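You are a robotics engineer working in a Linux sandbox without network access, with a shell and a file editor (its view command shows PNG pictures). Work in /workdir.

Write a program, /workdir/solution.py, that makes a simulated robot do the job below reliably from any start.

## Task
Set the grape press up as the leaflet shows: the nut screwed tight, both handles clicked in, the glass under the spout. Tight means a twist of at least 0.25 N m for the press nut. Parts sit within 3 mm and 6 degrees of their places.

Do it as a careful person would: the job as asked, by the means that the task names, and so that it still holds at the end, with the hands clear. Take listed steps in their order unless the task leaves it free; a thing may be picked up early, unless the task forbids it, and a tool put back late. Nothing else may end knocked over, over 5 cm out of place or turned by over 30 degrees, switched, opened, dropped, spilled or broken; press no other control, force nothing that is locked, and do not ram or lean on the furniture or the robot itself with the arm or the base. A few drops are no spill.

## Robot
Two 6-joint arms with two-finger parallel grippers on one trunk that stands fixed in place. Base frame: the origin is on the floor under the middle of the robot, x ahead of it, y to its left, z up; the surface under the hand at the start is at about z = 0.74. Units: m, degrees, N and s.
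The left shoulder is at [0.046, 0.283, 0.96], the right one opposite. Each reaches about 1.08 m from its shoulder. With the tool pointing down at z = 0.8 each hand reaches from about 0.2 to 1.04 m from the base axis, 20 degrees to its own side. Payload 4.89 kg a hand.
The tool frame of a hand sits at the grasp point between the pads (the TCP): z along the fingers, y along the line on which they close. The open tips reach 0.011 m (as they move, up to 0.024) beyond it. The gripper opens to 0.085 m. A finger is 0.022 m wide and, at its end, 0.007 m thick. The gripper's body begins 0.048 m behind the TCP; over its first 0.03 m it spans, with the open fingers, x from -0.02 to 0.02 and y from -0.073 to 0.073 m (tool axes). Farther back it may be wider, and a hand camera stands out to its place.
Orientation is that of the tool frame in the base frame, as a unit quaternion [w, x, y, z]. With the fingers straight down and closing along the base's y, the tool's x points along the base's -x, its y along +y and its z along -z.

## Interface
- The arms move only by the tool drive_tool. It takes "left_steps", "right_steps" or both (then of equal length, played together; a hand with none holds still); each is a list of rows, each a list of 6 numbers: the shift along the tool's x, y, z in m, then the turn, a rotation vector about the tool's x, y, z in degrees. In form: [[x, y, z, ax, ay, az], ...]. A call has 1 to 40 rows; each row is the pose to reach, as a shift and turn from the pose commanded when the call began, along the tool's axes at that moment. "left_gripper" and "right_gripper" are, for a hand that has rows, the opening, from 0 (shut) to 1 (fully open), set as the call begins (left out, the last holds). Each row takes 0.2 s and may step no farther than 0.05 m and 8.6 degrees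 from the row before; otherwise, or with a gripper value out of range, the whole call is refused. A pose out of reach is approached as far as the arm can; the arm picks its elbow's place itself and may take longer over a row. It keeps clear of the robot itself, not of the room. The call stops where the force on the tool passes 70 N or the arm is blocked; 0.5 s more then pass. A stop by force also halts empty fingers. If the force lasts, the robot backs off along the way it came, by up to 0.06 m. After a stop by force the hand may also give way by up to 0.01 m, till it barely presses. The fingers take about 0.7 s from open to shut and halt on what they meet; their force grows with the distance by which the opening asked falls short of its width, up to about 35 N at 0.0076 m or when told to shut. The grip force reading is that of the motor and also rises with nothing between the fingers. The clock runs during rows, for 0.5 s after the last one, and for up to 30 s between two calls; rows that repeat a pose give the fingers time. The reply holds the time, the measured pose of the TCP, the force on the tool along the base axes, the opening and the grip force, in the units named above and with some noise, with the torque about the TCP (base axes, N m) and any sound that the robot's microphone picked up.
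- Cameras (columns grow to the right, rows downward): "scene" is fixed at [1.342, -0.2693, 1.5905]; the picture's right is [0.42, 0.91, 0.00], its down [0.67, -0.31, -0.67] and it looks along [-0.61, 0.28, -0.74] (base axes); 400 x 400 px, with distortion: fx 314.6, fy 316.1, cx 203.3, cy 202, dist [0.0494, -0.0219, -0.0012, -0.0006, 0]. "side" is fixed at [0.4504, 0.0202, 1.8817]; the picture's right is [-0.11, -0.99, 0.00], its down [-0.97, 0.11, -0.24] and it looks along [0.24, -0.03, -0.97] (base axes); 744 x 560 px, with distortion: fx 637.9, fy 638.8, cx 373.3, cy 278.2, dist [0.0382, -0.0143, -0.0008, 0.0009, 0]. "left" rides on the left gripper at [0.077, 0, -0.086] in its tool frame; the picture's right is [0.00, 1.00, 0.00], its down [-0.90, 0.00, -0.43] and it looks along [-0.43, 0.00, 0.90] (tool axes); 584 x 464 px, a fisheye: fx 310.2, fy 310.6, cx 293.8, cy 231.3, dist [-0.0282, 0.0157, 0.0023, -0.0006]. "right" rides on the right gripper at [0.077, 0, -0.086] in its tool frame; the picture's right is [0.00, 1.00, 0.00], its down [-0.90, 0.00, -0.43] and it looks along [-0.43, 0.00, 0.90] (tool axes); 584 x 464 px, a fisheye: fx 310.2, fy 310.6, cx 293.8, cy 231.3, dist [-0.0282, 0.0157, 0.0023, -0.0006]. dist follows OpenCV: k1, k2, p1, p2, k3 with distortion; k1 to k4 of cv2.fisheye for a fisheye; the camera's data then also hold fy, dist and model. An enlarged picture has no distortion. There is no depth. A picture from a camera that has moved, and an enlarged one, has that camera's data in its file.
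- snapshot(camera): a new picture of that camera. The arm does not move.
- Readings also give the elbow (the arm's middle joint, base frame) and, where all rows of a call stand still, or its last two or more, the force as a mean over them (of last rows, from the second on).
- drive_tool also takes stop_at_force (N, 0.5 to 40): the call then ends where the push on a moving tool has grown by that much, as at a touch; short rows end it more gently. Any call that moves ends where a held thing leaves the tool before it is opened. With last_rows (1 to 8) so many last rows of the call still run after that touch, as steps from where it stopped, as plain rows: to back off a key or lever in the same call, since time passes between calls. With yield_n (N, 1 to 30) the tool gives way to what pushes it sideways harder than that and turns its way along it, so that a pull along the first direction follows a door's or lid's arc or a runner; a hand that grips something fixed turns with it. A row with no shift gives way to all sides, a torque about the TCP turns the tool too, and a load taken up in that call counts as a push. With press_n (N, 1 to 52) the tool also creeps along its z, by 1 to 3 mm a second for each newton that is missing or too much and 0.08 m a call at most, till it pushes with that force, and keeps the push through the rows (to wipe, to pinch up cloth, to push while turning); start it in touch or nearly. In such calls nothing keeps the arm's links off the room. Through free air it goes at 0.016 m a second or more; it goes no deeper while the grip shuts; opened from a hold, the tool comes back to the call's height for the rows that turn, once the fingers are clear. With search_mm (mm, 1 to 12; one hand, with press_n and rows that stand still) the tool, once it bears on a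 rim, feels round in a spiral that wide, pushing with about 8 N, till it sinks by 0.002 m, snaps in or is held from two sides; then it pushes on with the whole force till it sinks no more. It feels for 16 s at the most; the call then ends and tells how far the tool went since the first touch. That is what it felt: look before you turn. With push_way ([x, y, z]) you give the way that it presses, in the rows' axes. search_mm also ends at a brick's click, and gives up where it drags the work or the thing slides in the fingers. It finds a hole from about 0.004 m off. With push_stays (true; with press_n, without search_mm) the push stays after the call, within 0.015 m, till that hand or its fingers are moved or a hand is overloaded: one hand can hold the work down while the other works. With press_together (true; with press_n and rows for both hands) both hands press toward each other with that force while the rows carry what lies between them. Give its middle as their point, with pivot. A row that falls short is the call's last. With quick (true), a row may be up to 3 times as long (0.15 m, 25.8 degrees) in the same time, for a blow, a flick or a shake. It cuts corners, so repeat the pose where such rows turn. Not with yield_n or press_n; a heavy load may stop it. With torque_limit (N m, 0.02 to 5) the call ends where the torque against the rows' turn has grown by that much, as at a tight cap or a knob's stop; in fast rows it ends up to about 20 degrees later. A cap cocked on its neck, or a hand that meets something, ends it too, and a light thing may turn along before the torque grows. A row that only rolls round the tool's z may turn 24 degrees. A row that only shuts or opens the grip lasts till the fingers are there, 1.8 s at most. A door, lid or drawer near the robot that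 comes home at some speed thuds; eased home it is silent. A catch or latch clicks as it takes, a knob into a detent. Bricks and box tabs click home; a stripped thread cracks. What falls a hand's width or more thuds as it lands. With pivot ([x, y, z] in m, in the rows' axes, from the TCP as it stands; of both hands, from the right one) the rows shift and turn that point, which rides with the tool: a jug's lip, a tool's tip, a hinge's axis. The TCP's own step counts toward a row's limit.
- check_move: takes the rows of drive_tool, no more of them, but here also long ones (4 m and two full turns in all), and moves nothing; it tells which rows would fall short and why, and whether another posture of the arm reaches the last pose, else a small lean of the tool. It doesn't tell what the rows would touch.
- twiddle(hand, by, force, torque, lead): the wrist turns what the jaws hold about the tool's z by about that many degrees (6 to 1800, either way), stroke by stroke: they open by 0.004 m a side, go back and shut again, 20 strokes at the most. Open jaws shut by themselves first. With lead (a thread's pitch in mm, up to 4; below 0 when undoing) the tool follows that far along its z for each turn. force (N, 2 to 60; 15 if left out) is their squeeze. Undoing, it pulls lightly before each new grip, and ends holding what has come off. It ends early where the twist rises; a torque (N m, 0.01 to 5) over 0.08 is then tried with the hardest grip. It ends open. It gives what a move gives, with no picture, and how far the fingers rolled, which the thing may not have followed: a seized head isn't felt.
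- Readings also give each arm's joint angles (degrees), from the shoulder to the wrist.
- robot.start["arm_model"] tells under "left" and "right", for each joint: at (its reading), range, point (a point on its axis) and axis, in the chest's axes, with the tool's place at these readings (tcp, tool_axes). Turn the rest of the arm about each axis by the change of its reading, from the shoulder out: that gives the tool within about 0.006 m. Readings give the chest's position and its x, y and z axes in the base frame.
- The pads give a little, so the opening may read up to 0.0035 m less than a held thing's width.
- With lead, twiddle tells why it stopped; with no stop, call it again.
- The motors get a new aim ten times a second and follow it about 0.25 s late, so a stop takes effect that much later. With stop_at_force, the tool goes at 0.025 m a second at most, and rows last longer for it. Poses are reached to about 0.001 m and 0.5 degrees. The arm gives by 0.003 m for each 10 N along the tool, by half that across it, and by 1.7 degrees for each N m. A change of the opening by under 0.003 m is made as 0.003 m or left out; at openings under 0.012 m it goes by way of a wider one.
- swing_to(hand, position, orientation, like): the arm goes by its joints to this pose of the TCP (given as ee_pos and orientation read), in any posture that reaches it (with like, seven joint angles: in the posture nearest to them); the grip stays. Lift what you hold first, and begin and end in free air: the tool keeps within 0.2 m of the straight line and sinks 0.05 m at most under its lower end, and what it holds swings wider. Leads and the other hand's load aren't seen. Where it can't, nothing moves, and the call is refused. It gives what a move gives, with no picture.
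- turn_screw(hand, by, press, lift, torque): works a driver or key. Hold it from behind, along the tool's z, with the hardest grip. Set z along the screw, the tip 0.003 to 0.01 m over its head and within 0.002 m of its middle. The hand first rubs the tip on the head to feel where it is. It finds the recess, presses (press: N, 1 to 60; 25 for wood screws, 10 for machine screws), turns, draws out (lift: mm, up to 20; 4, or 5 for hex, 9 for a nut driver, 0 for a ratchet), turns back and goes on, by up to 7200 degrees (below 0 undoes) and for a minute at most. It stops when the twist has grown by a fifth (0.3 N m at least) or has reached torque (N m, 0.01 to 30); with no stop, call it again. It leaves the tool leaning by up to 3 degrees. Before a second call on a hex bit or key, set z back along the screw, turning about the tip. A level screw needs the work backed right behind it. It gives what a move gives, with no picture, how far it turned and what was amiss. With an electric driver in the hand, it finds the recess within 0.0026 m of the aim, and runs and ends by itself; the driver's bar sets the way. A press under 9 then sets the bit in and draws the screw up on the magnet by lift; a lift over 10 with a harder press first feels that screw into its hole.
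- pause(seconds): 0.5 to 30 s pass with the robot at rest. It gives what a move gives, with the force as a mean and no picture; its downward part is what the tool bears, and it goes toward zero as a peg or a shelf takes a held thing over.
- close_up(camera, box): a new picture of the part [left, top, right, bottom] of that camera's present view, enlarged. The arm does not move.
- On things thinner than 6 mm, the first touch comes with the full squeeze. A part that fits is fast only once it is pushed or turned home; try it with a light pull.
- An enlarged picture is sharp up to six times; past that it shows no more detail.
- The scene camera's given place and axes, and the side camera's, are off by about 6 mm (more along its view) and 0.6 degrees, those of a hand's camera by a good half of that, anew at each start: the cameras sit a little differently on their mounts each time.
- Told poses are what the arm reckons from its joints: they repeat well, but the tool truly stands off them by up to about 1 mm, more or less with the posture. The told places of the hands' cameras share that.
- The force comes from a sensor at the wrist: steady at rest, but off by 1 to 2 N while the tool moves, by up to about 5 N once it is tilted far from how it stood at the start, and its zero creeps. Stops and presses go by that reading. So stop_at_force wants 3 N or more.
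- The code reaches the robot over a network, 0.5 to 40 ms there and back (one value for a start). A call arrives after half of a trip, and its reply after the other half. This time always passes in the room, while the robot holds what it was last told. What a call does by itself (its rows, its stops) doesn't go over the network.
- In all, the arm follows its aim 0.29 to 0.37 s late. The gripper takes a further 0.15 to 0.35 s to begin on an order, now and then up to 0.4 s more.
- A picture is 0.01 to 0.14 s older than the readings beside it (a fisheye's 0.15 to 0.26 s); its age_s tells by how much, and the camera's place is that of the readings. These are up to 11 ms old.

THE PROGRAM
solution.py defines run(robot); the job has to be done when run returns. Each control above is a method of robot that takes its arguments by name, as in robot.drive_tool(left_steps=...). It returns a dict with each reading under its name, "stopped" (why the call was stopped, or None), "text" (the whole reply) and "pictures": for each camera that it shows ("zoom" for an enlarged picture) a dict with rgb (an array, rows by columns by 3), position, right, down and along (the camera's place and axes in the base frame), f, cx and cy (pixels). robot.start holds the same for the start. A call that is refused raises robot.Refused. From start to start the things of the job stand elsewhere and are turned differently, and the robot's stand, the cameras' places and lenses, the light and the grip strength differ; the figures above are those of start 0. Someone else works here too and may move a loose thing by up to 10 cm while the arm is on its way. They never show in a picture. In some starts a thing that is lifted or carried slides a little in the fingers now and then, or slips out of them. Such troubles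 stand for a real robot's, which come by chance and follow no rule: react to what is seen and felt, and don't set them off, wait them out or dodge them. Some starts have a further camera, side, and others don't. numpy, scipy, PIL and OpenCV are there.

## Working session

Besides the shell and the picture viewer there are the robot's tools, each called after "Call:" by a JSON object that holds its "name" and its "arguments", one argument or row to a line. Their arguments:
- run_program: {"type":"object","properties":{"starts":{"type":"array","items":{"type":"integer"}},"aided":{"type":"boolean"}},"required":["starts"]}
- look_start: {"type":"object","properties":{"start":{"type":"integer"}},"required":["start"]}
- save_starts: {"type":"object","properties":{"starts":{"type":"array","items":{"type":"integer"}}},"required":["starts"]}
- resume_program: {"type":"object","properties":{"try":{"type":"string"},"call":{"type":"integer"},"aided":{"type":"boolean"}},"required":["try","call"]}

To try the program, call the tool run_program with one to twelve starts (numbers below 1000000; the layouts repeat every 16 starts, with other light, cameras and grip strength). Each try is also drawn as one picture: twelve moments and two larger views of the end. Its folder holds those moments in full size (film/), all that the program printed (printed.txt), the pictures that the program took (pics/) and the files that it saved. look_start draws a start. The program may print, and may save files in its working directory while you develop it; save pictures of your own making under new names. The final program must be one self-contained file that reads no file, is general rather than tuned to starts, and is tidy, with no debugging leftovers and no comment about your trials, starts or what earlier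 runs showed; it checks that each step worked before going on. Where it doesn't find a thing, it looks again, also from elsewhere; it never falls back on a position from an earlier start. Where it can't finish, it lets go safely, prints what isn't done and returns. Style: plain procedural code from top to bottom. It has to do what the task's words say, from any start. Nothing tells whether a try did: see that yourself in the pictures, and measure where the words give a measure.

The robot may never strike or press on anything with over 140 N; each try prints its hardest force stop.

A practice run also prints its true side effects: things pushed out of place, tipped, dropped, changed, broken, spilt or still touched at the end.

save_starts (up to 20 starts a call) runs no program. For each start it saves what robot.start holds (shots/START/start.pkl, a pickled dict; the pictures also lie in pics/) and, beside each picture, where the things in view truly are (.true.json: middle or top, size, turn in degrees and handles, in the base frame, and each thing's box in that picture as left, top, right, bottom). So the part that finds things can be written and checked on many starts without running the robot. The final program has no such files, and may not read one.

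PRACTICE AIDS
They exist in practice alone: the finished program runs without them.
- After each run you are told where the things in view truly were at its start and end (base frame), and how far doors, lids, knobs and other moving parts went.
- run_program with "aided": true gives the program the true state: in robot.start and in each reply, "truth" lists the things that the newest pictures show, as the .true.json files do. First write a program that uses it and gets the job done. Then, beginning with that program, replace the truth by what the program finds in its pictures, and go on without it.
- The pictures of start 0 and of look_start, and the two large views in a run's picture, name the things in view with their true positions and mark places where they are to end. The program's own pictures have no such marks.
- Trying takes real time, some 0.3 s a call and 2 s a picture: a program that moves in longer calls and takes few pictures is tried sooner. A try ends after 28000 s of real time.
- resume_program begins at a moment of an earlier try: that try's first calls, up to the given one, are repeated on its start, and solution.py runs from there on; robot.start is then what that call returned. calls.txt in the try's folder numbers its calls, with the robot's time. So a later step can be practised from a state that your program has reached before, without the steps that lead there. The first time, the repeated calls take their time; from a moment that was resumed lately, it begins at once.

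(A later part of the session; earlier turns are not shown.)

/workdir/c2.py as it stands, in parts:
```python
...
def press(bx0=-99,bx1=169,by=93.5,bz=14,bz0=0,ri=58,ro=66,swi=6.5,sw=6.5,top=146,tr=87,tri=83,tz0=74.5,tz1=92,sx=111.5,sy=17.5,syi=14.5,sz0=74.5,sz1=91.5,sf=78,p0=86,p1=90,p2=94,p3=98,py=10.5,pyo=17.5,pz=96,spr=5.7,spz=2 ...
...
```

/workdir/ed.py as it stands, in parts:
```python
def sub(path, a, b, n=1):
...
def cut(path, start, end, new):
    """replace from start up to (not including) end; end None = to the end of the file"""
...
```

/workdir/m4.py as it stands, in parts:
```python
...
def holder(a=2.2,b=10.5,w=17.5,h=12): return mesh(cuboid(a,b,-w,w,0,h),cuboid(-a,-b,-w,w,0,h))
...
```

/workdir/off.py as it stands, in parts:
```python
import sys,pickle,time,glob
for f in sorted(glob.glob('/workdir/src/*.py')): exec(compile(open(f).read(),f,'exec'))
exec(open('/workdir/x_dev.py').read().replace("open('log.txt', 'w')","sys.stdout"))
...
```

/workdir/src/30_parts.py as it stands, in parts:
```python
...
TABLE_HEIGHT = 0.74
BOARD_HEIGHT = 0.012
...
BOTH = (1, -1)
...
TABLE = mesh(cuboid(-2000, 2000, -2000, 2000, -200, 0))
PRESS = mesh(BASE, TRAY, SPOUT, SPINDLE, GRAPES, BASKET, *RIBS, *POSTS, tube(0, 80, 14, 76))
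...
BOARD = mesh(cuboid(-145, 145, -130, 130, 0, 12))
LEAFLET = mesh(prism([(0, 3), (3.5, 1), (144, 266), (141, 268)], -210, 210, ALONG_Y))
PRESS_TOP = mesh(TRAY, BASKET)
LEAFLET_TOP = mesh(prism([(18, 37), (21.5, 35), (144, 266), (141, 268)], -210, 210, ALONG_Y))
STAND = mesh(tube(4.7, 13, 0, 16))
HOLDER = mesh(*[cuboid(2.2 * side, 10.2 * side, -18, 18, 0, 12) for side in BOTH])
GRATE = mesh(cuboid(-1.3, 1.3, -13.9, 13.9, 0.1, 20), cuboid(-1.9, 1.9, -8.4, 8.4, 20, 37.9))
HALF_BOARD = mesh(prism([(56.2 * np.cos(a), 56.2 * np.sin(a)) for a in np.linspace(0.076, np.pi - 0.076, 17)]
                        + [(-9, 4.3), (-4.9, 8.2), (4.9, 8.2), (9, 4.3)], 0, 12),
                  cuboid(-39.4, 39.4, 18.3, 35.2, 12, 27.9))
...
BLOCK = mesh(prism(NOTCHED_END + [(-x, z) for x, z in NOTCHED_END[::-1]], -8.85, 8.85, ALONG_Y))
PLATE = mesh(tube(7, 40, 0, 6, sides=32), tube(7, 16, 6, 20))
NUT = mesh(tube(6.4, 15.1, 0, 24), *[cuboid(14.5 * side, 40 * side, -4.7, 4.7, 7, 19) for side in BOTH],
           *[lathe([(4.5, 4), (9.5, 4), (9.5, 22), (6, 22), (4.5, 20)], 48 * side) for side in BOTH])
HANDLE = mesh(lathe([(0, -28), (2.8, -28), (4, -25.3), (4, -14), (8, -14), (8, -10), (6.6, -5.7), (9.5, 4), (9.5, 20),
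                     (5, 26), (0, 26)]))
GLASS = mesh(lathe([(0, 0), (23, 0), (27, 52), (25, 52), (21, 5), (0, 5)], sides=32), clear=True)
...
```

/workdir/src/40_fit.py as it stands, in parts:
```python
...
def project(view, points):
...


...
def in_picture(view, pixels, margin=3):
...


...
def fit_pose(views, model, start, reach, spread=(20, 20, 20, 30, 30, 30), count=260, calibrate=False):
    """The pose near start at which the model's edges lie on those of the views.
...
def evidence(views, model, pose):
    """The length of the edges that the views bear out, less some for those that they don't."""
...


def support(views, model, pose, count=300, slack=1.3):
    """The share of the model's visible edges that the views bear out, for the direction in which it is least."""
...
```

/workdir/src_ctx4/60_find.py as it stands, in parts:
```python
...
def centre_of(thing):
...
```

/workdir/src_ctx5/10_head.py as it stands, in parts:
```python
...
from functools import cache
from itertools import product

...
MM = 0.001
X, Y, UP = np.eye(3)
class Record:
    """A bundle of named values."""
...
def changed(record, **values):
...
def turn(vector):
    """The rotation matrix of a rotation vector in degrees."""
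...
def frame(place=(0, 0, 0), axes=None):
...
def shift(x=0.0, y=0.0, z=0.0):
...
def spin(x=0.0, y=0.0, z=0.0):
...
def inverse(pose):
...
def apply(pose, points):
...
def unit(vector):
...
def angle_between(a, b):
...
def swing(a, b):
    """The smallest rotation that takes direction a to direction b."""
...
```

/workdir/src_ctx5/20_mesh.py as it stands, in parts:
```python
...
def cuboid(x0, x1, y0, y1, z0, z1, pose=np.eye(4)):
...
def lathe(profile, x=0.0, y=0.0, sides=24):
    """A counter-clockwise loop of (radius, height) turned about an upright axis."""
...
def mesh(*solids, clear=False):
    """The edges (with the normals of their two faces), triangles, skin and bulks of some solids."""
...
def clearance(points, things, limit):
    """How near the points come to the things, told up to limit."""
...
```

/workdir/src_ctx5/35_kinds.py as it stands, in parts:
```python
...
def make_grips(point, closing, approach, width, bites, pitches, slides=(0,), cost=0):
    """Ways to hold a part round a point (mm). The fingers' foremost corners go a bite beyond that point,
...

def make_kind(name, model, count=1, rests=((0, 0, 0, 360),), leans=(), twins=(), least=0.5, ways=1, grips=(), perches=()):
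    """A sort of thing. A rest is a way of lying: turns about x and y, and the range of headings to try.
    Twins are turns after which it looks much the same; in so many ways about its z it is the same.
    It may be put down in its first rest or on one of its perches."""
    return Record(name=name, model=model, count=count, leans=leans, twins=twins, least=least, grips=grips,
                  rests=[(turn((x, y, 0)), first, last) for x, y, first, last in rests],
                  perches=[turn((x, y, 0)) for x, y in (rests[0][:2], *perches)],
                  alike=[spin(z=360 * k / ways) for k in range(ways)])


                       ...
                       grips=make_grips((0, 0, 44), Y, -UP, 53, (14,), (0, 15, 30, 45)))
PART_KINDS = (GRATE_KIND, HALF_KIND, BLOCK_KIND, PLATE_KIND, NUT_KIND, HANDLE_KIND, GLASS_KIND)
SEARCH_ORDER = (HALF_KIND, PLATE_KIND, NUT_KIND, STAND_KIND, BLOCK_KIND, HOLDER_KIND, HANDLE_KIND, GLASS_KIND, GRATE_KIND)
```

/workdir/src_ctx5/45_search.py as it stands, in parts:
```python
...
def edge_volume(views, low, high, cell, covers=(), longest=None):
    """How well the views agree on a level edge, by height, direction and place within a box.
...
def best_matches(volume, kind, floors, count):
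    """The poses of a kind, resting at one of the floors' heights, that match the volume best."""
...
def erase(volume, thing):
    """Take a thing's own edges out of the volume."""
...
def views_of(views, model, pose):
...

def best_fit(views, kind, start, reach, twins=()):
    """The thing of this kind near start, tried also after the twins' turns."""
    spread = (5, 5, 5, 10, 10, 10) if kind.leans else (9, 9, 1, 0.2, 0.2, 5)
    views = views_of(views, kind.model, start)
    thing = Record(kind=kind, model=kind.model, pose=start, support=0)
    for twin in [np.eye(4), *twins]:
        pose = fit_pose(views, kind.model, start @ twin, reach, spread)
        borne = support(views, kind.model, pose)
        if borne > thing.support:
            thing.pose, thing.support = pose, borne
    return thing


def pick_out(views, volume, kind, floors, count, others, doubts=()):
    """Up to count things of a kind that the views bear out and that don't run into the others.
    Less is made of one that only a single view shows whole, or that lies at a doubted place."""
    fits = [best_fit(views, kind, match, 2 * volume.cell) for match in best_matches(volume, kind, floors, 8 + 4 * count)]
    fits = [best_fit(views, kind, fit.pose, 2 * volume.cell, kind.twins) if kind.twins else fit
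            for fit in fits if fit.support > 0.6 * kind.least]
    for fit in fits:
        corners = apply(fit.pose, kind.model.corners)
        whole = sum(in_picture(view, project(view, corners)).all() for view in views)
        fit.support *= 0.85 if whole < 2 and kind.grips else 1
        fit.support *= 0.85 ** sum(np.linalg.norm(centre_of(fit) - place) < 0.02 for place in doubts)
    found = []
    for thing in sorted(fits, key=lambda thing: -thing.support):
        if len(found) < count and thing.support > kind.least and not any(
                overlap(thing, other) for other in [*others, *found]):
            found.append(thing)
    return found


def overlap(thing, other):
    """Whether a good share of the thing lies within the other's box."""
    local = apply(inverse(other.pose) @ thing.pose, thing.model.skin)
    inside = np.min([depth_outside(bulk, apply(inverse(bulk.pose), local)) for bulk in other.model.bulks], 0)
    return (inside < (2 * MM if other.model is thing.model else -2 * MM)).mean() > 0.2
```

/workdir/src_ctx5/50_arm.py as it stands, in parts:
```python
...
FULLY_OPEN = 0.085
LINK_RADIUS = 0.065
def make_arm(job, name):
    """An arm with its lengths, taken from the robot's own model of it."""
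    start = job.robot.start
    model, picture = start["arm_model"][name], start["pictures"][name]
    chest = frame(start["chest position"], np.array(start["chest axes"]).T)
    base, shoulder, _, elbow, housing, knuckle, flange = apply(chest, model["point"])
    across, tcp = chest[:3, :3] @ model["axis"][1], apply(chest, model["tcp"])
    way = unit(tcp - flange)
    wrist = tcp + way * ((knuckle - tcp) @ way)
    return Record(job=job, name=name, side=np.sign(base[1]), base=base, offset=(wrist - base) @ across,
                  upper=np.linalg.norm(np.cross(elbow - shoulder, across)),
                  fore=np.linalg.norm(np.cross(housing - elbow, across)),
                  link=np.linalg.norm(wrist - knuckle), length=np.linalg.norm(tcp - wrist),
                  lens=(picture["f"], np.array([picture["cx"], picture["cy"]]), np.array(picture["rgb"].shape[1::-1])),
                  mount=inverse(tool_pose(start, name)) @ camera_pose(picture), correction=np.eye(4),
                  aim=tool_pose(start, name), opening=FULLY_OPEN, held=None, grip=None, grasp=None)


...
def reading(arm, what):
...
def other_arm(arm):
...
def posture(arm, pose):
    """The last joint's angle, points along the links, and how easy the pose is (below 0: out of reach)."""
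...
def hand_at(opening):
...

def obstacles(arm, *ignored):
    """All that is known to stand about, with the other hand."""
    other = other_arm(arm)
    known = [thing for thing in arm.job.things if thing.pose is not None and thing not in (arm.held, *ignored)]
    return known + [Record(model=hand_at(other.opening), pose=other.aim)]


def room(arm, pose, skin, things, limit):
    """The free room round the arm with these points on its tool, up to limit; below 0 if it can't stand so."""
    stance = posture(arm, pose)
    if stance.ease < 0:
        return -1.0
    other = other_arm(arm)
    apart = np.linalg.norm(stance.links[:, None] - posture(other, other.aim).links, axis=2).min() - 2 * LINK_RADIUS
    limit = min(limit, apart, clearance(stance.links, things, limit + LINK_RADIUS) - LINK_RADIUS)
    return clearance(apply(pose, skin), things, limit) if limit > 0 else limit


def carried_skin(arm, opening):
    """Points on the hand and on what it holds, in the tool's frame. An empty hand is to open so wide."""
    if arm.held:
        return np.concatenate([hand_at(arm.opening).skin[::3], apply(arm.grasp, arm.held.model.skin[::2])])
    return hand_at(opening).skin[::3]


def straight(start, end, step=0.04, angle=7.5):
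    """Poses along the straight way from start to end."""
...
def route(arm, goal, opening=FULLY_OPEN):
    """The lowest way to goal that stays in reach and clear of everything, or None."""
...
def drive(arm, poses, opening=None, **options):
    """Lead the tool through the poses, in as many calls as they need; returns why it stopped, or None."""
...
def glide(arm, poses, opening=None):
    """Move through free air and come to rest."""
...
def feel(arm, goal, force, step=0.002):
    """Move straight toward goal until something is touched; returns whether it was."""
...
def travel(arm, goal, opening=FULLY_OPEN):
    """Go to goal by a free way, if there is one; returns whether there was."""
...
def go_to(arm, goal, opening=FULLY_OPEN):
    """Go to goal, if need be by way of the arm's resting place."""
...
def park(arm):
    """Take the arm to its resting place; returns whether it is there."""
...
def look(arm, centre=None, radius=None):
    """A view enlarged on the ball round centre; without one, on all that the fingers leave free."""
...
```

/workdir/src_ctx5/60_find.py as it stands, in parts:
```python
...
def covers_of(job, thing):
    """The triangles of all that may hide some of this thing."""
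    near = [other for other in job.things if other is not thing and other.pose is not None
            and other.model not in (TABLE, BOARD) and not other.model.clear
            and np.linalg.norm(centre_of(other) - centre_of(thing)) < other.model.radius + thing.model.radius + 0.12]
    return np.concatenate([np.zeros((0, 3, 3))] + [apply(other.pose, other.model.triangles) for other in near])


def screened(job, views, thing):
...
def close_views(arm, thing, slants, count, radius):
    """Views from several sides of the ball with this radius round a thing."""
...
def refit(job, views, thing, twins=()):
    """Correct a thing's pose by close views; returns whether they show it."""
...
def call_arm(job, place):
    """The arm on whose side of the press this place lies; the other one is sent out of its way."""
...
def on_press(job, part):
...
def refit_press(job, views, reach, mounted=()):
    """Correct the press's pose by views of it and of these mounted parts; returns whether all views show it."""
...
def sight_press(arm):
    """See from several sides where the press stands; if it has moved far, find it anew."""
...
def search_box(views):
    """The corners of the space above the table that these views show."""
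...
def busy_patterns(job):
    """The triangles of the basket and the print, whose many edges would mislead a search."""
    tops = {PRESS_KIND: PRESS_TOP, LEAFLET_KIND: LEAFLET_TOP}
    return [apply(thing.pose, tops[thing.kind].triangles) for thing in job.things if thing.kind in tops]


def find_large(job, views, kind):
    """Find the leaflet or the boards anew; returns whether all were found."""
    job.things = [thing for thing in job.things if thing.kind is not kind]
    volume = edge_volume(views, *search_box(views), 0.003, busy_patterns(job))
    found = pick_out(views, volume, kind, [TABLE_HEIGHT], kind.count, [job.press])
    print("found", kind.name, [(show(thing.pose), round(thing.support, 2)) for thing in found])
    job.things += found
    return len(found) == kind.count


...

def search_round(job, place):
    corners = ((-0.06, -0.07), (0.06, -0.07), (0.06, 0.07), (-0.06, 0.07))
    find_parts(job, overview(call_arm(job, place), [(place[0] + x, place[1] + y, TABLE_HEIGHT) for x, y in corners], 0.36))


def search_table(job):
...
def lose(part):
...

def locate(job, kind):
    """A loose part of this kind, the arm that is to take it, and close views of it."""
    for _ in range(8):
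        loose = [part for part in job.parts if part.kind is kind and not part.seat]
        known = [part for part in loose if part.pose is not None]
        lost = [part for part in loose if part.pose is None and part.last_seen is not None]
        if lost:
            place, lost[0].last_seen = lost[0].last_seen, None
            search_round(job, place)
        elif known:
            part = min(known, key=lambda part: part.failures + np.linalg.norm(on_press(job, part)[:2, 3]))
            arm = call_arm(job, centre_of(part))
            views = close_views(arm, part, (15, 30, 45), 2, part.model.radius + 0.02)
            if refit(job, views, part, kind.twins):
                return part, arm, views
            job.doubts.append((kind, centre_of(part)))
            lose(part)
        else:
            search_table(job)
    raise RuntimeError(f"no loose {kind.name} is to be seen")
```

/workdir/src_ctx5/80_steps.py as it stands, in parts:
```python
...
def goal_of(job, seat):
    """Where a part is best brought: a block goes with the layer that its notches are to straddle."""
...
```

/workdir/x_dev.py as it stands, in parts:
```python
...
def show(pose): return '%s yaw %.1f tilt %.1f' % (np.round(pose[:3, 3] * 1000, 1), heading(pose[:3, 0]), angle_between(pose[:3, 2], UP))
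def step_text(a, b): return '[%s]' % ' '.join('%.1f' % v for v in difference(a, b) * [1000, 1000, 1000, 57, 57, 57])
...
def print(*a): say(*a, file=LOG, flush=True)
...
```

```bash
cd /workdir && export OMP_NUM_THREADS=1 && python - <<'E'
from ed import *
cut('src/30_parts.py','NUT = mesh(','HANDLE = mesh','''NUT = mesh(lathe([(6.6, 2.2), (8, 0), (15.1, 0), (15.1, 24), (6.6, 24)]),
           *[cuboid(14.5 * side, 40 * side, -4.9, 4.9, 7, 19) for side in BOTH],
           *[lathe([(4.5, 4), (9.5, 4), (9.5, 22), (6, 22), (4.5, 19.2)], 48 * side) for side in BOTH])
''')
cut('src/35_kinds.py','def make_kind','PART_KINDS =','''def rolled_over(height, x=0, y=0):
    """A turn about a level axis at this height (mm)."""
    return shift(z=height * MM) @ spin(x, y) @ shift(z=-height * MM)


def make_kind(name, model, count=1, rests=((0, 0, 0, 360),), leans=(), twins=(), least=0.5, ways=1, grips=()):
    """A sort of thing. A rest is a way of lying: turns about x and y, and the range of headings to try.
    Twins are turns after which it looks much the same; in so many ways about its z it is the same.
    It counts as seen where at least that share of its edges is borne out."""
    return Record(name=name, model=model, count=count, leans=leans, twins=twins, least=least, grips=grips,
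                  rests=[(turn((x, y, 0)), first, last) for x, y, first, last in rests],
                  alike=[spin(z=360 * k / ways) for k in range(ways)])


ROUND = (0, 0, 0, 1)
OBLONG = (0, 0, 0, 180)
LYING = (0, 90, 0, 360)
PRESS_KIND = make_kind("press", PRESS, least=0.3)
LEAFLET_KIND = make_kind("leaflet", LEAFLET, 1, [(0, 0, -30, 30)], least=0.2)
BOARD_KIND = make_kind("parts board", BOARD, 2, [OBLONG], least=0.25)
STAND_KIND = make_kind("stand", STAND, 2, [ROUND])
HOLDER_KIND = make_kind("grate's holder", HOLDER, 1, [OBLONG], least=0.45)
GRATE_KIND = make_kind(
    "grate", GRATE, 1, [LYING], (10,), least=0.42, ways=2,
    grips=make_grips((0, 0, 31), Y, -UP, 18, (7,), (0, 10, 20, 30))
    + make_grips((2, 0, 30), Y, -X, 18, (2.8,), (0, -30, -45), cost=2)
    + make_grips((1.3, 0, 8), Y, -X, 28, (1.6,), (0, 30, 45), cost=3))
HALF_KIND = make_kind(
    "half round board", HALF_BOARD, 2, [(0, 0, 0, 360), (0, 180, 0, 360)], (10, 20), [rolled_over(6, y=180)],
    grips=make_grips((0, 26.75, 22), Y, -UP, 18, (4, 7), (0, 15, -15, 25, -25, 35, -35), (0, 10, -10, 20, -20))
    + make_grips((0, 30.3, 4), Y, UP, 52, (6,), (0, 25, -25, 45, -45), cost=2))
BLOCK_KIND = make_kind(
    "notched block", BLOCK, 4, [OBLONG], (10,), [spin(x=90 * k) for k in (1, 2, 3)], ways=2,
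    grips=make_grips((0, 0, 4), Y, -UP, 18, (4, 9), (0, 15, 25, 35, 45), (0, -10, -20, -30))
    + make_grips((0, 0, 4), Y, -UP, 18, (1, 7), (0, 25, -25), (0, -40), cost=2)
    + make_grips((0, 4, 0), UP, -Y, 18, (1, 7), (0, 30, -30), (0, 41, -41), cost=2)
    + make_grips((0, 0, -4), Y, UP, 18, (1, 7), (0, 30, -30), (0, 41), cost=2))
PLATE_KIND = make_kind(
    "thrust plate", PLATE, 1, [ROUND, (180, 0, 0, 1)], (9, 17), [rolled_over(3, x=180)], least=0.45, ways=18,
    grips=make_grips((0, 0, 14), Y, -UP, 32, (5,), (0, 15, 30))
    + make_grips((0, 0, 3), Y, UP, 80, (6,), (0, 25, 45), cost=2))
NUT_KIND = make_kind(
    "nut", NUT, 1, [OBLONG, (90, 0, 0, 360)], (12, 25), [rolled_over(13, x=180)], ways=2,
    grips=make_grips((0, 0, 14), Y, -UP, 30.4, (8,), (0, 12, 24))
    + make_grips((0, 0, 18), Y, -UP, 30.4, (4,), (0, 24), cost=1)
    + make_grips((0, 0, 5), Y, UP, 30.4, (4,), (0, 24, 40), cost=2)
    + make_grips((48, 0, 12), Y, UP, 19, (6,), (0, 30, -30), cost=3)
    + make_grips((48, 0, 14), Y, -UP, 19, (6,), (0, 30, -30), cost=4)
    + [grip for side in BOTH for grip in make_grips((48, 0, 13), UP, side * Y, 18, (6,), (0, 30, -30), cost=3)])
HANDLE_KIND = make_kind(
    "handle", HANDLE, 2, [LYING], (18,), [spin(x=180)], least=0.42, ways=24,
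    grips=make_grips((0, 0, 12), Y, -X, 19, (6.5,), (-30, -45, -60), cost=-1)
    + make_grips((0, 0, 12), Y, -UP, 19, (8,), (0, 20))
    + make_grips((0, 0, 12), Y, -X, 19, (6.5,), (0, 20), cost=2)
    + make_grips((0, 0, -1), UP, -X, 54, (6,), (0,), cost=3)
    + make_grips((0, 0, -12), Y, -X, 16, (5,), (0, 30), (0, -7), cost=4))
GLASS_KIND = make_kind(
    "glass", GLASS, 1, [ROUND, (0, 86, 0, 360)], (12, 25), [rolled_over(26, x=180)], least=0.38, ways=18,
    grips=make_grips((0, 0, 44), Y, -UP, 53, (14,), (0, 15, 30, 45))
    + make_grips((0, 0, 38), Y, -X, 52, (8,), (0, -30, -45), cost=2)
    + make_grips((0, 0, 8), Y, UP, 48, (10,), (0, 25, 45), cost=2))
''')

# twins by evidence
cut('src/45_search.py','def best_fit','def pick_out','''def best_fit(views, kind, start, reach, twins=()):
    """The thing of this kind near start, tried also after the twins' turns."""
    spread = (5, 5, 5, 10, 10, 10) if kind.leans else (9, 9, 1, 0.2, 0.2, 5)
    views = views_of(views, kind.model, start)
    poses = [fit_pose(views, kind.model, start @ twin, reach, spread) for twin in [np.eye(4), *twins]]
    pose = max(poses, key=lambda pose: evidence(views, kind.model, pose)) if twins else poses[0]
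    return Record(kind=kind, model=kind.model, pose=pose, support=support(views, kind.model, pose))


''')
cut('src/45_search.py','def pick_out','def overlap','''def pick_out(views, volume, kind, floors, count, others, trust=lambda thing: 1):
    """Up to count things of a kind that the views bear out and that don't run into the others.
    Less is made of a part that only a single view shows whole, and of one that isn't fully trusted."""
    fits = [best_fit(views, kind, match, 2 * volume.cell) for match in best_matches(volume, kind, floors, 8 + 4 * count)]
    fits = [best_fit(views, kind, fit.pose, 2 * volume.cell, kind.twins) if kind.twins else fit
            for fit in fits if fit.support > 0.6 * kind.least]
    for fit in fits:
        corners = apply(fit.pose, kind.model.corners)
        whole = sum(in_picture(view, project(view, corners)).all() for view in views)
        fit.support *= trust(fit) * (0.85 if whole < 2 and kind.grips else 1)
    found = []
    for thing in sorted(fits, key=lambda thing: -thing.support):
        if len(found) < count and thing.support > kind.least and not any(
                overlap(thing, other) for other in [*others, *found]):
            found.append(thing)
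    return found


''')
cut('src/60_find.py','def find_large','def search_round','''def find_leaflet(job, views):
    """Find the leaflet anew; returns whether it was found."""
    volume = edge_volume(views, *search_box(views), 0.003, [apply(job.press.pose, PRESS_TOP.triangles)])
    for found in pick_out(views, volume, LEAFLET_KIND, [TABLE_HEIGHT], 1, [job.press]):
        job.leaflet.pose = found.pose
        print("found leaflet", show(found.pose), round(found.support, 2))
    return job.leaflet.pose is not None


def find_boards(job, views):
    """Find the two parts boards, which bear the stands and the holder."""
    def trust(board):
        return 1 if any(clearance(fixture.pose[None, :3, 3], [board], 0.01) < 0.008
                        for fixture in job.fixtures if fixture.pose is not None) else 0.5

    volume = edge_volume(views, *search_box(views), 0.003, busy_patterns(job))
    for board, found in zip(job.boards, pick_out(views, volume, BOARD_KIND, [TABLE_HEIGHT], 2, [job.press], trust)):
        board.pose = frame((*found.pose[:2, 3], TABLE_HEIGHT), found.pose[:3, :3])
        print("found board", show(board.pose), round(found.support, 2))


def find_parts(job, views):
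    """Find those parts, and their holders, whose places aren't known."""
    def trust(part):
        return 0.85 ** sum(kind is part.kind and np.linalg.norm(centre_of(part) - place) < 0.02 for kind, place in job.doubts)

    if not views:
        return
    volume = edge_volume(views, *search_box(views), 0.002, busy_patterns(job), 0.16)
    small = job.parts + job.fixtures
    for thing in small:
        if thing.pose is not None and thing not in [arm.held for arm in job.arms]:
            erase(volume, thing)
    for kind in SEARCH_ORDER:
        missing = [thing for thing in small if thing.kind is kind and thing.pose is None]
        if missing:
            floors = [TABLE_HEIGHT + BOARD_HEIGHT] + [TABLE_HEIGHT] * bool(kind.grips)
            known = [thing for thing in job.things if thing.pose is not None and thing.model is not TABLE]
            for thing, found in zip(missing, pick_out(views, volume, kind, floors, len(missing), known, trust)):
                thing.pose = found.pose
                erase(volume, thing)
                print("found", kind.name, show(thing.pose), round(found.support, 2))


''')
sub('src/60_find.py','''    tops = {PRESS_KIND: PRESS_TOP, LEAFLET_KIND: LEAFLET_TOP}
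    return [apply(thing.pose, tops[thing.kind].triangles) for thing in job.things if thing.kind in tops]''','''    return [apply(thing.pose, top.triangles) for thing, top in ((job.press, PRESS_TOP), (job.leaflet, LEAFLET_TOP))
            if thing.pose is not None]''')
sub('src/60_find.py','''    return np.concatenate([np.zeros((0, 3, 3))] + [apply(other.pose, other.model.triangles) for other in near])''','''    near += [hand_of(arm) for arm in job.arms if arm.held is thing]
    return np.concatenate([np.zeros((0, 3, 3))] + [apply(other.pose, other.model.triangles) for other in near])''')
sub('src/50_arm.py','''def obstacles(arm, *ignored):
    """All that is known to stand about, with the other hand."""
    other = other_arm(arm)
''','''def hand_of(arm):
    return Record(model=hand_at(arm.opening), pose=arm.aim)


def obstacles(arm, *ignored):
    """All that is known to stand about, with the other hand."""
''')
sub('src/50_arm.py','return known + [Record(model=hand_at(other.opening), pose=other.aim)]','return known + [hand_of(other_arm(arm))]')
sub('src/50_arm.py','held=None, grip=None, grasp=None)','held=None, grip=None, grasp=None, source=None)')
cut('src/60_find.py','def locate',None,'''def locate(job, kind):
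    """A loose part of this kind, the arm that is to take it, and close views of it."""
    searched = False
    for _ in range(8):
        loose = [part for part in job.parts if part.kind is kind and not part.seat]
        known = [part for part in loose if part.pose is not None]
        lost = [part for part in loose if part.pose is None and part.last_seen is not None]
        if lost:
            place, lost[0].last_seen = lost[0].last_seen, None
            search_round(job, place)
        elif known:
            part = min(known, key=lambda part: len(part.tried) + np.linalg.norm(on_press(job, part)[:2, 3]))
            arm = call_arm(job, centre_of(part))
            views = close_views(arm, part, (15, 30, 45), 2, part.model.radius + 0.02)
            if refit(job, views, part, kind.twins):
                return part, arm, views
            job.doubts.append((kind, centre_of(part)))
            lose(part)
        elif searched:
            break
        else:
            search_table(job)
            searched = True
    raise RuntimeError(f"no loose {kind.name} is to be seen")
''')
E
cat > src/70_hold.py <<'E'
# ---------------------------------------------------------------- planning grips

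TAKING_SPARE = 0.012
LEAVING_SPARE = 0.008
BACK = shift(z=-0.045)
LIFT = 0.05


def raised(pose, height):
    return shift(z=height) @ pose


def merit(arm, poses, opening, things):
    """How well the hand fits at these poses: by its least room, its ease and its roll. None if it doesn't."""
    stances = [posture(arm, pose) for pose in poses]
    ease, free = min(stance.ease for stance in stances), 0.006
    for pose in poses if ease > 0.05 else ():
        free = room(arm, pose, hand_at(opening).skin, things, free)
        if free < 0.0008:
            return None
    return -0.004 / free + 2 * min(ease, 0.6) - abs(stances[0].roll) / 300 if ease > 0.05 else None


def holds(arm, part, pose, grips, spare, offsets=(LIFT * UP,)):
    """The grips with which the hand fits round the part at this pose and at these offsets from it, each with
    its merit and the fingers' opening, for each of the poses that are the same to the part; the best first."""
    things, found = obstacles(arm, part), []
    if len(part.kind.alike) > 2 and angle_between(pose[:3, 2], UP) > 2:
        level = unit(np.cross(UP, pose[:3, 2]))
        pose = frame(pose[:3, 3], np.array([np.cross(level, pose[:3, 2]), level, pose[:3, 2]]).T)
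    for grip, alike in product(grips, part.kind.alike):
        tool = pose @ alike @ grip.pose
        poses = [tool, tool @ shift(z=-0.02), tool @ BACK] + [shift(*offset) @ tool for offset in offsets]
        for opening, fine in ((grip.width + spare, 0), (grip.width + spare / 2, 2)) if tool[2, 2] < -0.2 else ():
            worth = merit(arm, poses, opening, things)
            if worth is not None:
                worth -= fine + grip.cost + 3 * part.tried.count(grip)
                found.append(Record(grip=grip, pose=pose @ alike, opening=opening, merit=worth))
                break
    return sorted(found, key=lambda hold: -hold.merit)


def best_per_grip(found):
    return {hold.grip: hold for hold in found[::-1]}


def plans_between(starts, ends):
    """Pairs of holds with the same grip, the best first."""
    ends = best_per_grip(ends)
    plans = [(start, ends[start.grip]) for start in starts if start.grip in ends]
    return sorted(plans, key=lambda plan: -plan[0].merit - plan[1].merit)


def free_places(arm, part):
    """Poses in which the part could be put down on the freest spots of the arm's parts board."""
    job = arm.job
    boards = [board for board in job.boards if board.pose is not None and (board.pose - job.press.pose)[1, 3] * arm.side > 0]
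    things = [thing for thing in obstacles(arm, part) if thing.model not in (TABLE, BOARD)]
    spots = [apply(board.pose, (x, y, BOARD_HEIGHT)) for board in boards
             for x in np.linspace(-0.085, 0.085, 5) for y in np.linspace(-0.07, 0.07, 5)]
    free = [clearance(spot + np.outer((0.01, 0.05, 0.1), UP), things, 0.13) for spot in spots]
    poses = []
    for k, yaw in product(np.argsort(free)[::-1][:4], range(0, 360, 45)):
        axes = turn((0, 0, yaw)) @ part.kind.rests[0][0]
        pose = frame(spots[k] - axes @ part.model.middle * (1, 1, 0) - (part.model.corners @ axes[2]).min() * UP, axes)
        if clearance(apply(pose, part.model.skin), things, 0.011) > 0.01:
            poses.append(pose)
    return poses


def plans_aside(arm, part, starts, ends=None):
    """Plans that put the part on the board; if ends are given, so that it can be taken there for one of them."""
    choices = []
    for pose in free_places(arm, part):
        plans = plans_between(starts, holds(arm, part, pose, best_per_grip(starts), LEAVING_SPARE))
        onward = plans
        if plans and ends:
            onward = plans_between(holds(arm, part, pose, best_per_grip(ends), TAKING_SPARE), ends)
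        if onward:
            choices.append((sum(hold.merit for hold in plans[0] + onward[0]), plans))
        if len(choices) == 6:
            break
    return max(choices, key=lambda choice: choice[0], default=(0, []))[1]


def hands_apart(first, second):
    """Whether two hands, each a tool's pose and an opening, can come and go without touching."""
    hands = [Record(model=hand_at(first[1]), pose=first[0] @ shift(z=-way)) for way in (0, 0.02, 0.045)]
    return all(clearance(apply(second[0] @ shift(z=-way), hand_at(second[1]).skin), hands, 0.004) > 0.003
               for way in (0, 0.02, 0.045))


def meetings(giver, part, given, wanted):
    """Poses of a part in the air at which both arms can hold it, at these poses in its frame; the best first."""
    job, taker = giver.job, other_arm(giver)
    across = unit(given[:3, 2] - wanted[:3, 2])
    normal = unit(np.cross(across, given[:3, 2] + wanted[:3, 2] - 0.2 * (given[:3, 0] + wanted[:3, 0])))
    level = np.array([-giver.side * Y, -UP, giver.side * X]).T @ np.array([across, np.cross(normal, across), normal])
    choices = []
    for x, y, z, yaw, lean in product((0.55, 0.67), (0.28, -0.28), (0.2, 0.27, 0.34), range(-60, 61, 20), (0, 25, 50, -25)):
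        axes = turn((0, 0, yaw)) @ turn((0, -lean, 0)) @ level
        pose = frame((x, job.press.pose[1, 3] + y, TABLE_HEIGHT + z) - axes @ part.model.middle, axes)
        tools = ((giver, pose @ given), (taker, pose @ wanted), (giver, pose @ given @ BACK), (taker, pose @ wanted @ BACK))
        ease = min(posture(arm, tool).ease for arm, tool in tools)
        if ease > 0.2 and all(tool[2, 2] < 0.2 for _, tool in tools):
            choices.append((min(ease, 0.7) - 3 * z - abs(lean) / 250 - max(tool[2, 2] for _, tool in tools) / 2, pose))
    things = obstacles(giver, part)[:-1]
    free = (pose for _, pose in sorted(choices, key=lambda choice: -choice[0])
            if link_room(posture(giver, pose @ given), posture(taker, pose @ wanted)) > 0.03
            and all(stance_room(posture(arm, tool), tool, hand_at(FULLY_OPEN).skin[::3], things, 0.04) > 0.03
                    for arm, tool in ((giver, pose @ given), (taker, pose @ wanted))))
    return list(islice(free, 3))


def plans_across(giver, part, starts, ends):
    """Plans by which the other arm gets the part from the giver's hand, held as one of the ends needs it."""
    plans = []
    pairs = product(best_per_grip(starts).values(), best_per_grip(ends).values(), part.kind.alike)
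    for start, end, alike in sorted(pairs, key=lambda pair: -pair[0].merit - pair[1].merit):
        given, wanted = start.grip.pose, alike @ end.grip.pose
        opening = end.grip.width + TAKING_SPARE
        if angle_between(given[:3, 2], wanted[:3, 2]) > 60 and hands_apart((given, start.opening), (wanted, opening)):
            for pose in meetings(giver, part, given, wanted):
                plans.append((start, end, pose, changed(end, pose=pose @ alike, opening=opening)))
        if len(plans) > 8:
            break
    return plans


# ---------------------------------------------------------------- taking and putting down

def let_go(arm, opening):
    """Open the fingers and draw them back."""
    arm.held = None
    drive(arm, [arm.aim] * 3, opening)
    glide(arm, straight(arm.aim, arm.aim @ BACK, 0.015))


def seize(arm, part, hold, views=()):
    """Look at the part once more from close by, and close the fingers on it."""
    grip, part.pose = hold.grip, hold.pose
    part.tried.append(grip)
    print("hold", round(hold.merit, 2), round(grip.cost, 2), round(hold.opening - grip.width, 3), grip.pose[:3].round(3).tolist())
    go_to(arm, part.pose @ grip.pose @ BACK, hold.opening)
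    last = [look(arm, centre_of(part), part.model.radius + 0.01)]
    spread = (5, 5, 5, 5, 5, 5) if views else (0.7, 0.7, 0.7, 1, 1, 1)
    views = screened(arm.job, [*views, *last, *last], part)
    pose = fit_pose(views, part.model, part.pose, 0.002, spread)
    borne = support(views[-1:], part.model, pose, slack=2.5)
    print("before taking", step_text(pose, part.pose), round(borne, 2))
    if borne < 0.7 * part.kind.least:
        lose(part)
        raise RuntimeError(f"the {part.kind.name} has moved")
    if len(part.kind.alike) > 2:
        pose[:3, :3] = swing(part.pose[:3, 2], pose[:3, 2]) @ part.pose[:3, :3]
    part.pose, goal = pose, pose @ grip.pose
    blocked = feel(arm, goal, 5, 0.004) and np.linalg.norm((arm.aim - goal)[:3, 3]) > 0.003
    short = (inverse(arm.aim) @ goal)[2, 3]
    if not blocked:
        drive(arm, [arm.aim] * 4, 0)
    print("grip", arm.opening, round(short * 1000, 1), reading(arm, "gripper_force"), reading(arm, "wrist_force"))
    if blocked or not -0.004 < arm.opening - grip.width < 0.003:
        let_go(arm, hold.opening)
        raise RuntimeError(f"the fingers didn't get round the {part.kind.name}")
    arm.held, arm.grip, arm.grasp, arm.source = part, grip, shift(z=short) @ inverse(grip.pose), pose


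def take(arm, part, plans, views):
    """Seize the part and lift it, by the first plan to which there is a way; returns that plan."""
    plan = next((plan for plan in plans[:8] if route(arm, plan[0].pose @ plan[0].grip.pose @ BACK, plan[0].opening)), plans[0])
    seize(arm, part, plan[0], views)
    glide(arm, straight(arm.aim, raised(arm.aim, LIFT), 0.01))
    return plan


def check_hold(arm):
    """See how the held part sits in the fingers, and whether it has slid; returns whether it could be made out."""
    part, start, borne = arm.held, arm.grasp, 0
    view = look(arm, centre_of(part), part.model.radius + 0.01)
    own = [changed(view, camera=arm.mount @ arm.correction, screens=hand_at(arm.opening).screens)]
    text = []
    for span in (0.3, 4, 10):
        grasp = fit_pose(own, part.model, start, max(span, 1.5) * MM, (span, 0.3, span, 0.3, 2 * span, 1))
        better = support(own, part.model, grasp, slack=2.5)
        text += [step_text(grasp, start), round(better, 2)]
        if better > 1.5 * borne:
            arm.grasp, borne = grasp, better
            text.append("SLID" * (span > 1))
        if borne > 0.6:
            break
    print("in hand", *text)
    part.pose = view.tool @ arm.grasp
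    return borne > 0.65 * part.kind.least


def put_down(arm, pose, opening):
    """Put the held part down at this pose."""
    part = arm.held
    go_to(arm, raised(pose, LIFT) @ inverse(arm.grasp))
    check_hold(arm)
    glide(arm, straight(arm.aim, raised(pose, LIFT) @ inverse(arm.grasp), 0.01))
    if not feel(arm, raised(pose, 0.01) @ inverse(arm.grasp), 5, 0.004):
        feel(arm, raised(arm.aim, -0.03), 3, 0.001)
    let_go(arm, opening)
    print("put down", part.kind.name, show(part.pose))


def put_aside(arm):
    """Put the held part on a free spot of the board or, failing that, back where it came from."""
    start = Record(grip=changed(arm.grip, pose=inverse(arm.grasp)), merit=0)
    plans = plans_aside(arm, arm.held, [start])
    put_down(arm, plans[0][1].pose if plans else arm.source, arm.grip.width + LEAVING_SPARE)


def hand_over(giver, part, plans, views):
    """Take the part with one arm and pass it to the other; returns the hold that it is to end in."""
    taker, start = other_arm(giver), take(giver, part, plans, views)[0]
    for _, end, pose, hold in [plan for plan in plans if plan[0] is start]:
        if travel(giver, pose @ inverse(giver.grasp)) and route(taker, hold.pose @ hold.grip.pose @ BACK, hold.opening):
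            check_hold(giver)
            seize(taker, part, changed(hold, pose=part.pose @ inverse(pose) @ hold.pose))
            let_go(giver, start.opening)
            park(giver)
            return end
    raise RuntimeError(f"the hands can't meet to turn the {part.kind.name} over")


def fetch(job, seat):
    """Take a part for this seat; if need be, put it down elsewhere first or pass it from hand to hand.
    Returns the arm that has it and the hold that it is to end in."""
    offsets = seat.way @ job.press.pose[:3, :3].T
    for _ in range(3):
        part, near, views = locate(job, seat.kind)
        starts, ends = {}, {}
        for arm in (near, other_arm(near)):
            park(other_arm(arm))
            ends[arm] = holds(arm, part, job.press.pose @ goal_of(job, seat), part.kind.grips, LEAVING_SPARE, offsets)
            starts[arm] = holds(arm, part, part.pose, part.kind.grips, TAKING_SPARE)
            print("holds", arm.name, len(starts[arm]), len(ends[arm]))
            if plans := plans_between(starts[arm], ends[arm]):
                return arm, take(arm, part, plans, views)[1]
        for arm in starts:
            if plans := ends[arm] and plans_aside(arm, part, starts[arm], ends[arm]):
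                park(other_arm(arm))
                end = take(arm, part, plans, views)[1]
                put_down(arm, end.pose, end.opening)
                break
            if plans := plans_across(arm, part, starts[arm], ends[other_arm(arm)]):
                park(other_arm(arm))
                return other_arm(arm), hand_over(arm, part, plans, views)
        else:
            part.tried.append(None)
    raise RuntimeError(f"there is no way to hold the {seat.kind.name}")


# ---------------------------------------------------------------- mounting

PROBES = np.array([(0, 0), (1, 0), (-1, 0), (0, 1), (0, -1), (2, 0), (-2, 0), (1, 1), (-1, -1), (1, -1), (-1, 1)]) * 1.1 * MM


def seat_tool(arm, goal, offset=(0, 0, 0)):
    """The tool's pose with the held part at goal, shifted by offset; both in the press's frame."""
    return arm.job.press.pose @ shift(*offset) @ goal @ inverse(arm.grasp)


def height_over(arm, goal):
    return (on_press(arm.job, arm.held) - goal)[2, 3]


def check_seat(arm, goal):
    """Look at the held part, then at the press round goal; returns whether the press could be made out."""
    job = arm.job
    if not check_hold(arm):
        raise RuntimeError(f"the {arm.held.kind.name} doesn't sit well in the fingers")
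    view = look(arm, apply(job.press.pose, goal[:3, 3] * (0.7, 0.7, 0.8)), 0.1)
    return refit_press(job, [view], 0.003, [part for part in job.parts if part.seat])


def bring(arm, seat, goal):
    """Carry the held part along the seat's way in, looking at both ends of it; returns whether that way was free."""
    go_to(arm, seat_tool(arm, goal, seat.way[0]))
    if not check_seat(arm, goal):
        sight_press(arm)
        go_to(arm, seat_tool(arm, goal, seat.way[0]))
        check_hold(arm)
    if any(feel(arm, seat_tool(arm, goal, offset), 6, 0.006) for offset in seat.way[1:]):
        return False
    check_seat(arm, goal)
    return not feel(arm, seat_tool(arm, goal, seat.way[-1]), 6)


def settle(arm, seat, goal):
    """Lower the held part into its seat; where it lands on a rim, lift it and try a little to the side.
    Returns whether it is in."""
    for number, probe in enumerate(PROBES):
        tool = seat_tool(arm, goal @ shift(*probe), seat.way[-1] * (1, 1, 0))
        if number:
            glide(arm, [raised(arm.aim, 3 * MM), raised(tool, height_over(arm, goal) + 3 * MM)])
        feel(arm, raised(tool, -seat.slack), 4, 0.001)
        print("touch", round(height_over(arm, goal) * 1000, 1), reading(arm, "wrist_force"))
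        if height_over(arm, goal) < seat.slack:
            return True
    return False


def slide_in(arm, goal):
    """Slide the held part, which stands on the press's base, to its goal."""
    glide(arm, [raised(arm.aim, MM)])
    feel(arm, raised(seat_tool(arm, goal), height_over(arm, goal)), 3, 0.001)
    feel(arm, raised(arm.aim, -3 * MM), 3, 0.001)
    print("slid", show(on_press(arm.job, arm.held)), reading(arm, "wrist_force"))


def mount(job, seat):
    """Fetch a part and set it in its seat; returns the arm that did."""
    arm, hold = fetch(job, seat)
    part, goal = arm.held, inverse(job.press.pose) @ hold.pose
    for _ in range(2):
        if bring(arm, seat, goal) and settle(arm, seat, goal):
            if seat.way[-1][0]:
                slide_in(arm, goal)
            let_go(arm, hold.opening)
            part.seat, part.fast, part.proven, part.tried = seat, False, False, []
            return arm
        glide(arm, straight(arm.aim, raised(arm.aim, max(seat.way[-1][2] - height_over(arm, goal), 0.005)), 0.005))
    raise RuntimeError(f"the {part.kind.name} doesn't go in")
E
python - <<'E'
import sys; sys.path.insert(0,'/workdir')
from ed import *
import os; os.chdir('/workdir')
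sub('src/10_head.py','from itertools import product','from itertools import islice, product')
cut('src/50_arm.py','def room(','def carried_skin','''def link_room(stance, other):
    return np.linalg.norm(stance.links[:, None] - other.links, axis=2).min() - 2 * LINK_RADIUS


def stance_room(stance, pose, skin, things, limit):
    """The free room between the things and an arm with these points on its tool, up to limit."""
    limit = min(limit, clearance(stance.links, things, limit + LINK_RADIUS) - LINK_RADIUS)
    return clearance(apply(pose, skin), things, limit) if limit > 0 else limit


def room(arm, pose, skin, things, limit):
    """The free room round the arm, also toward the other one; below 0 if it can't stand so."""
    stance, other = posture(arm, pose), other_arm(arm)
    if stance.ease < 0:
        return -1.0
    return stance_room(stance, pose, skin, things, min(limit, link_room(stance, posture(other, other.aim))))


''')
E
```

```text
(no output)
```

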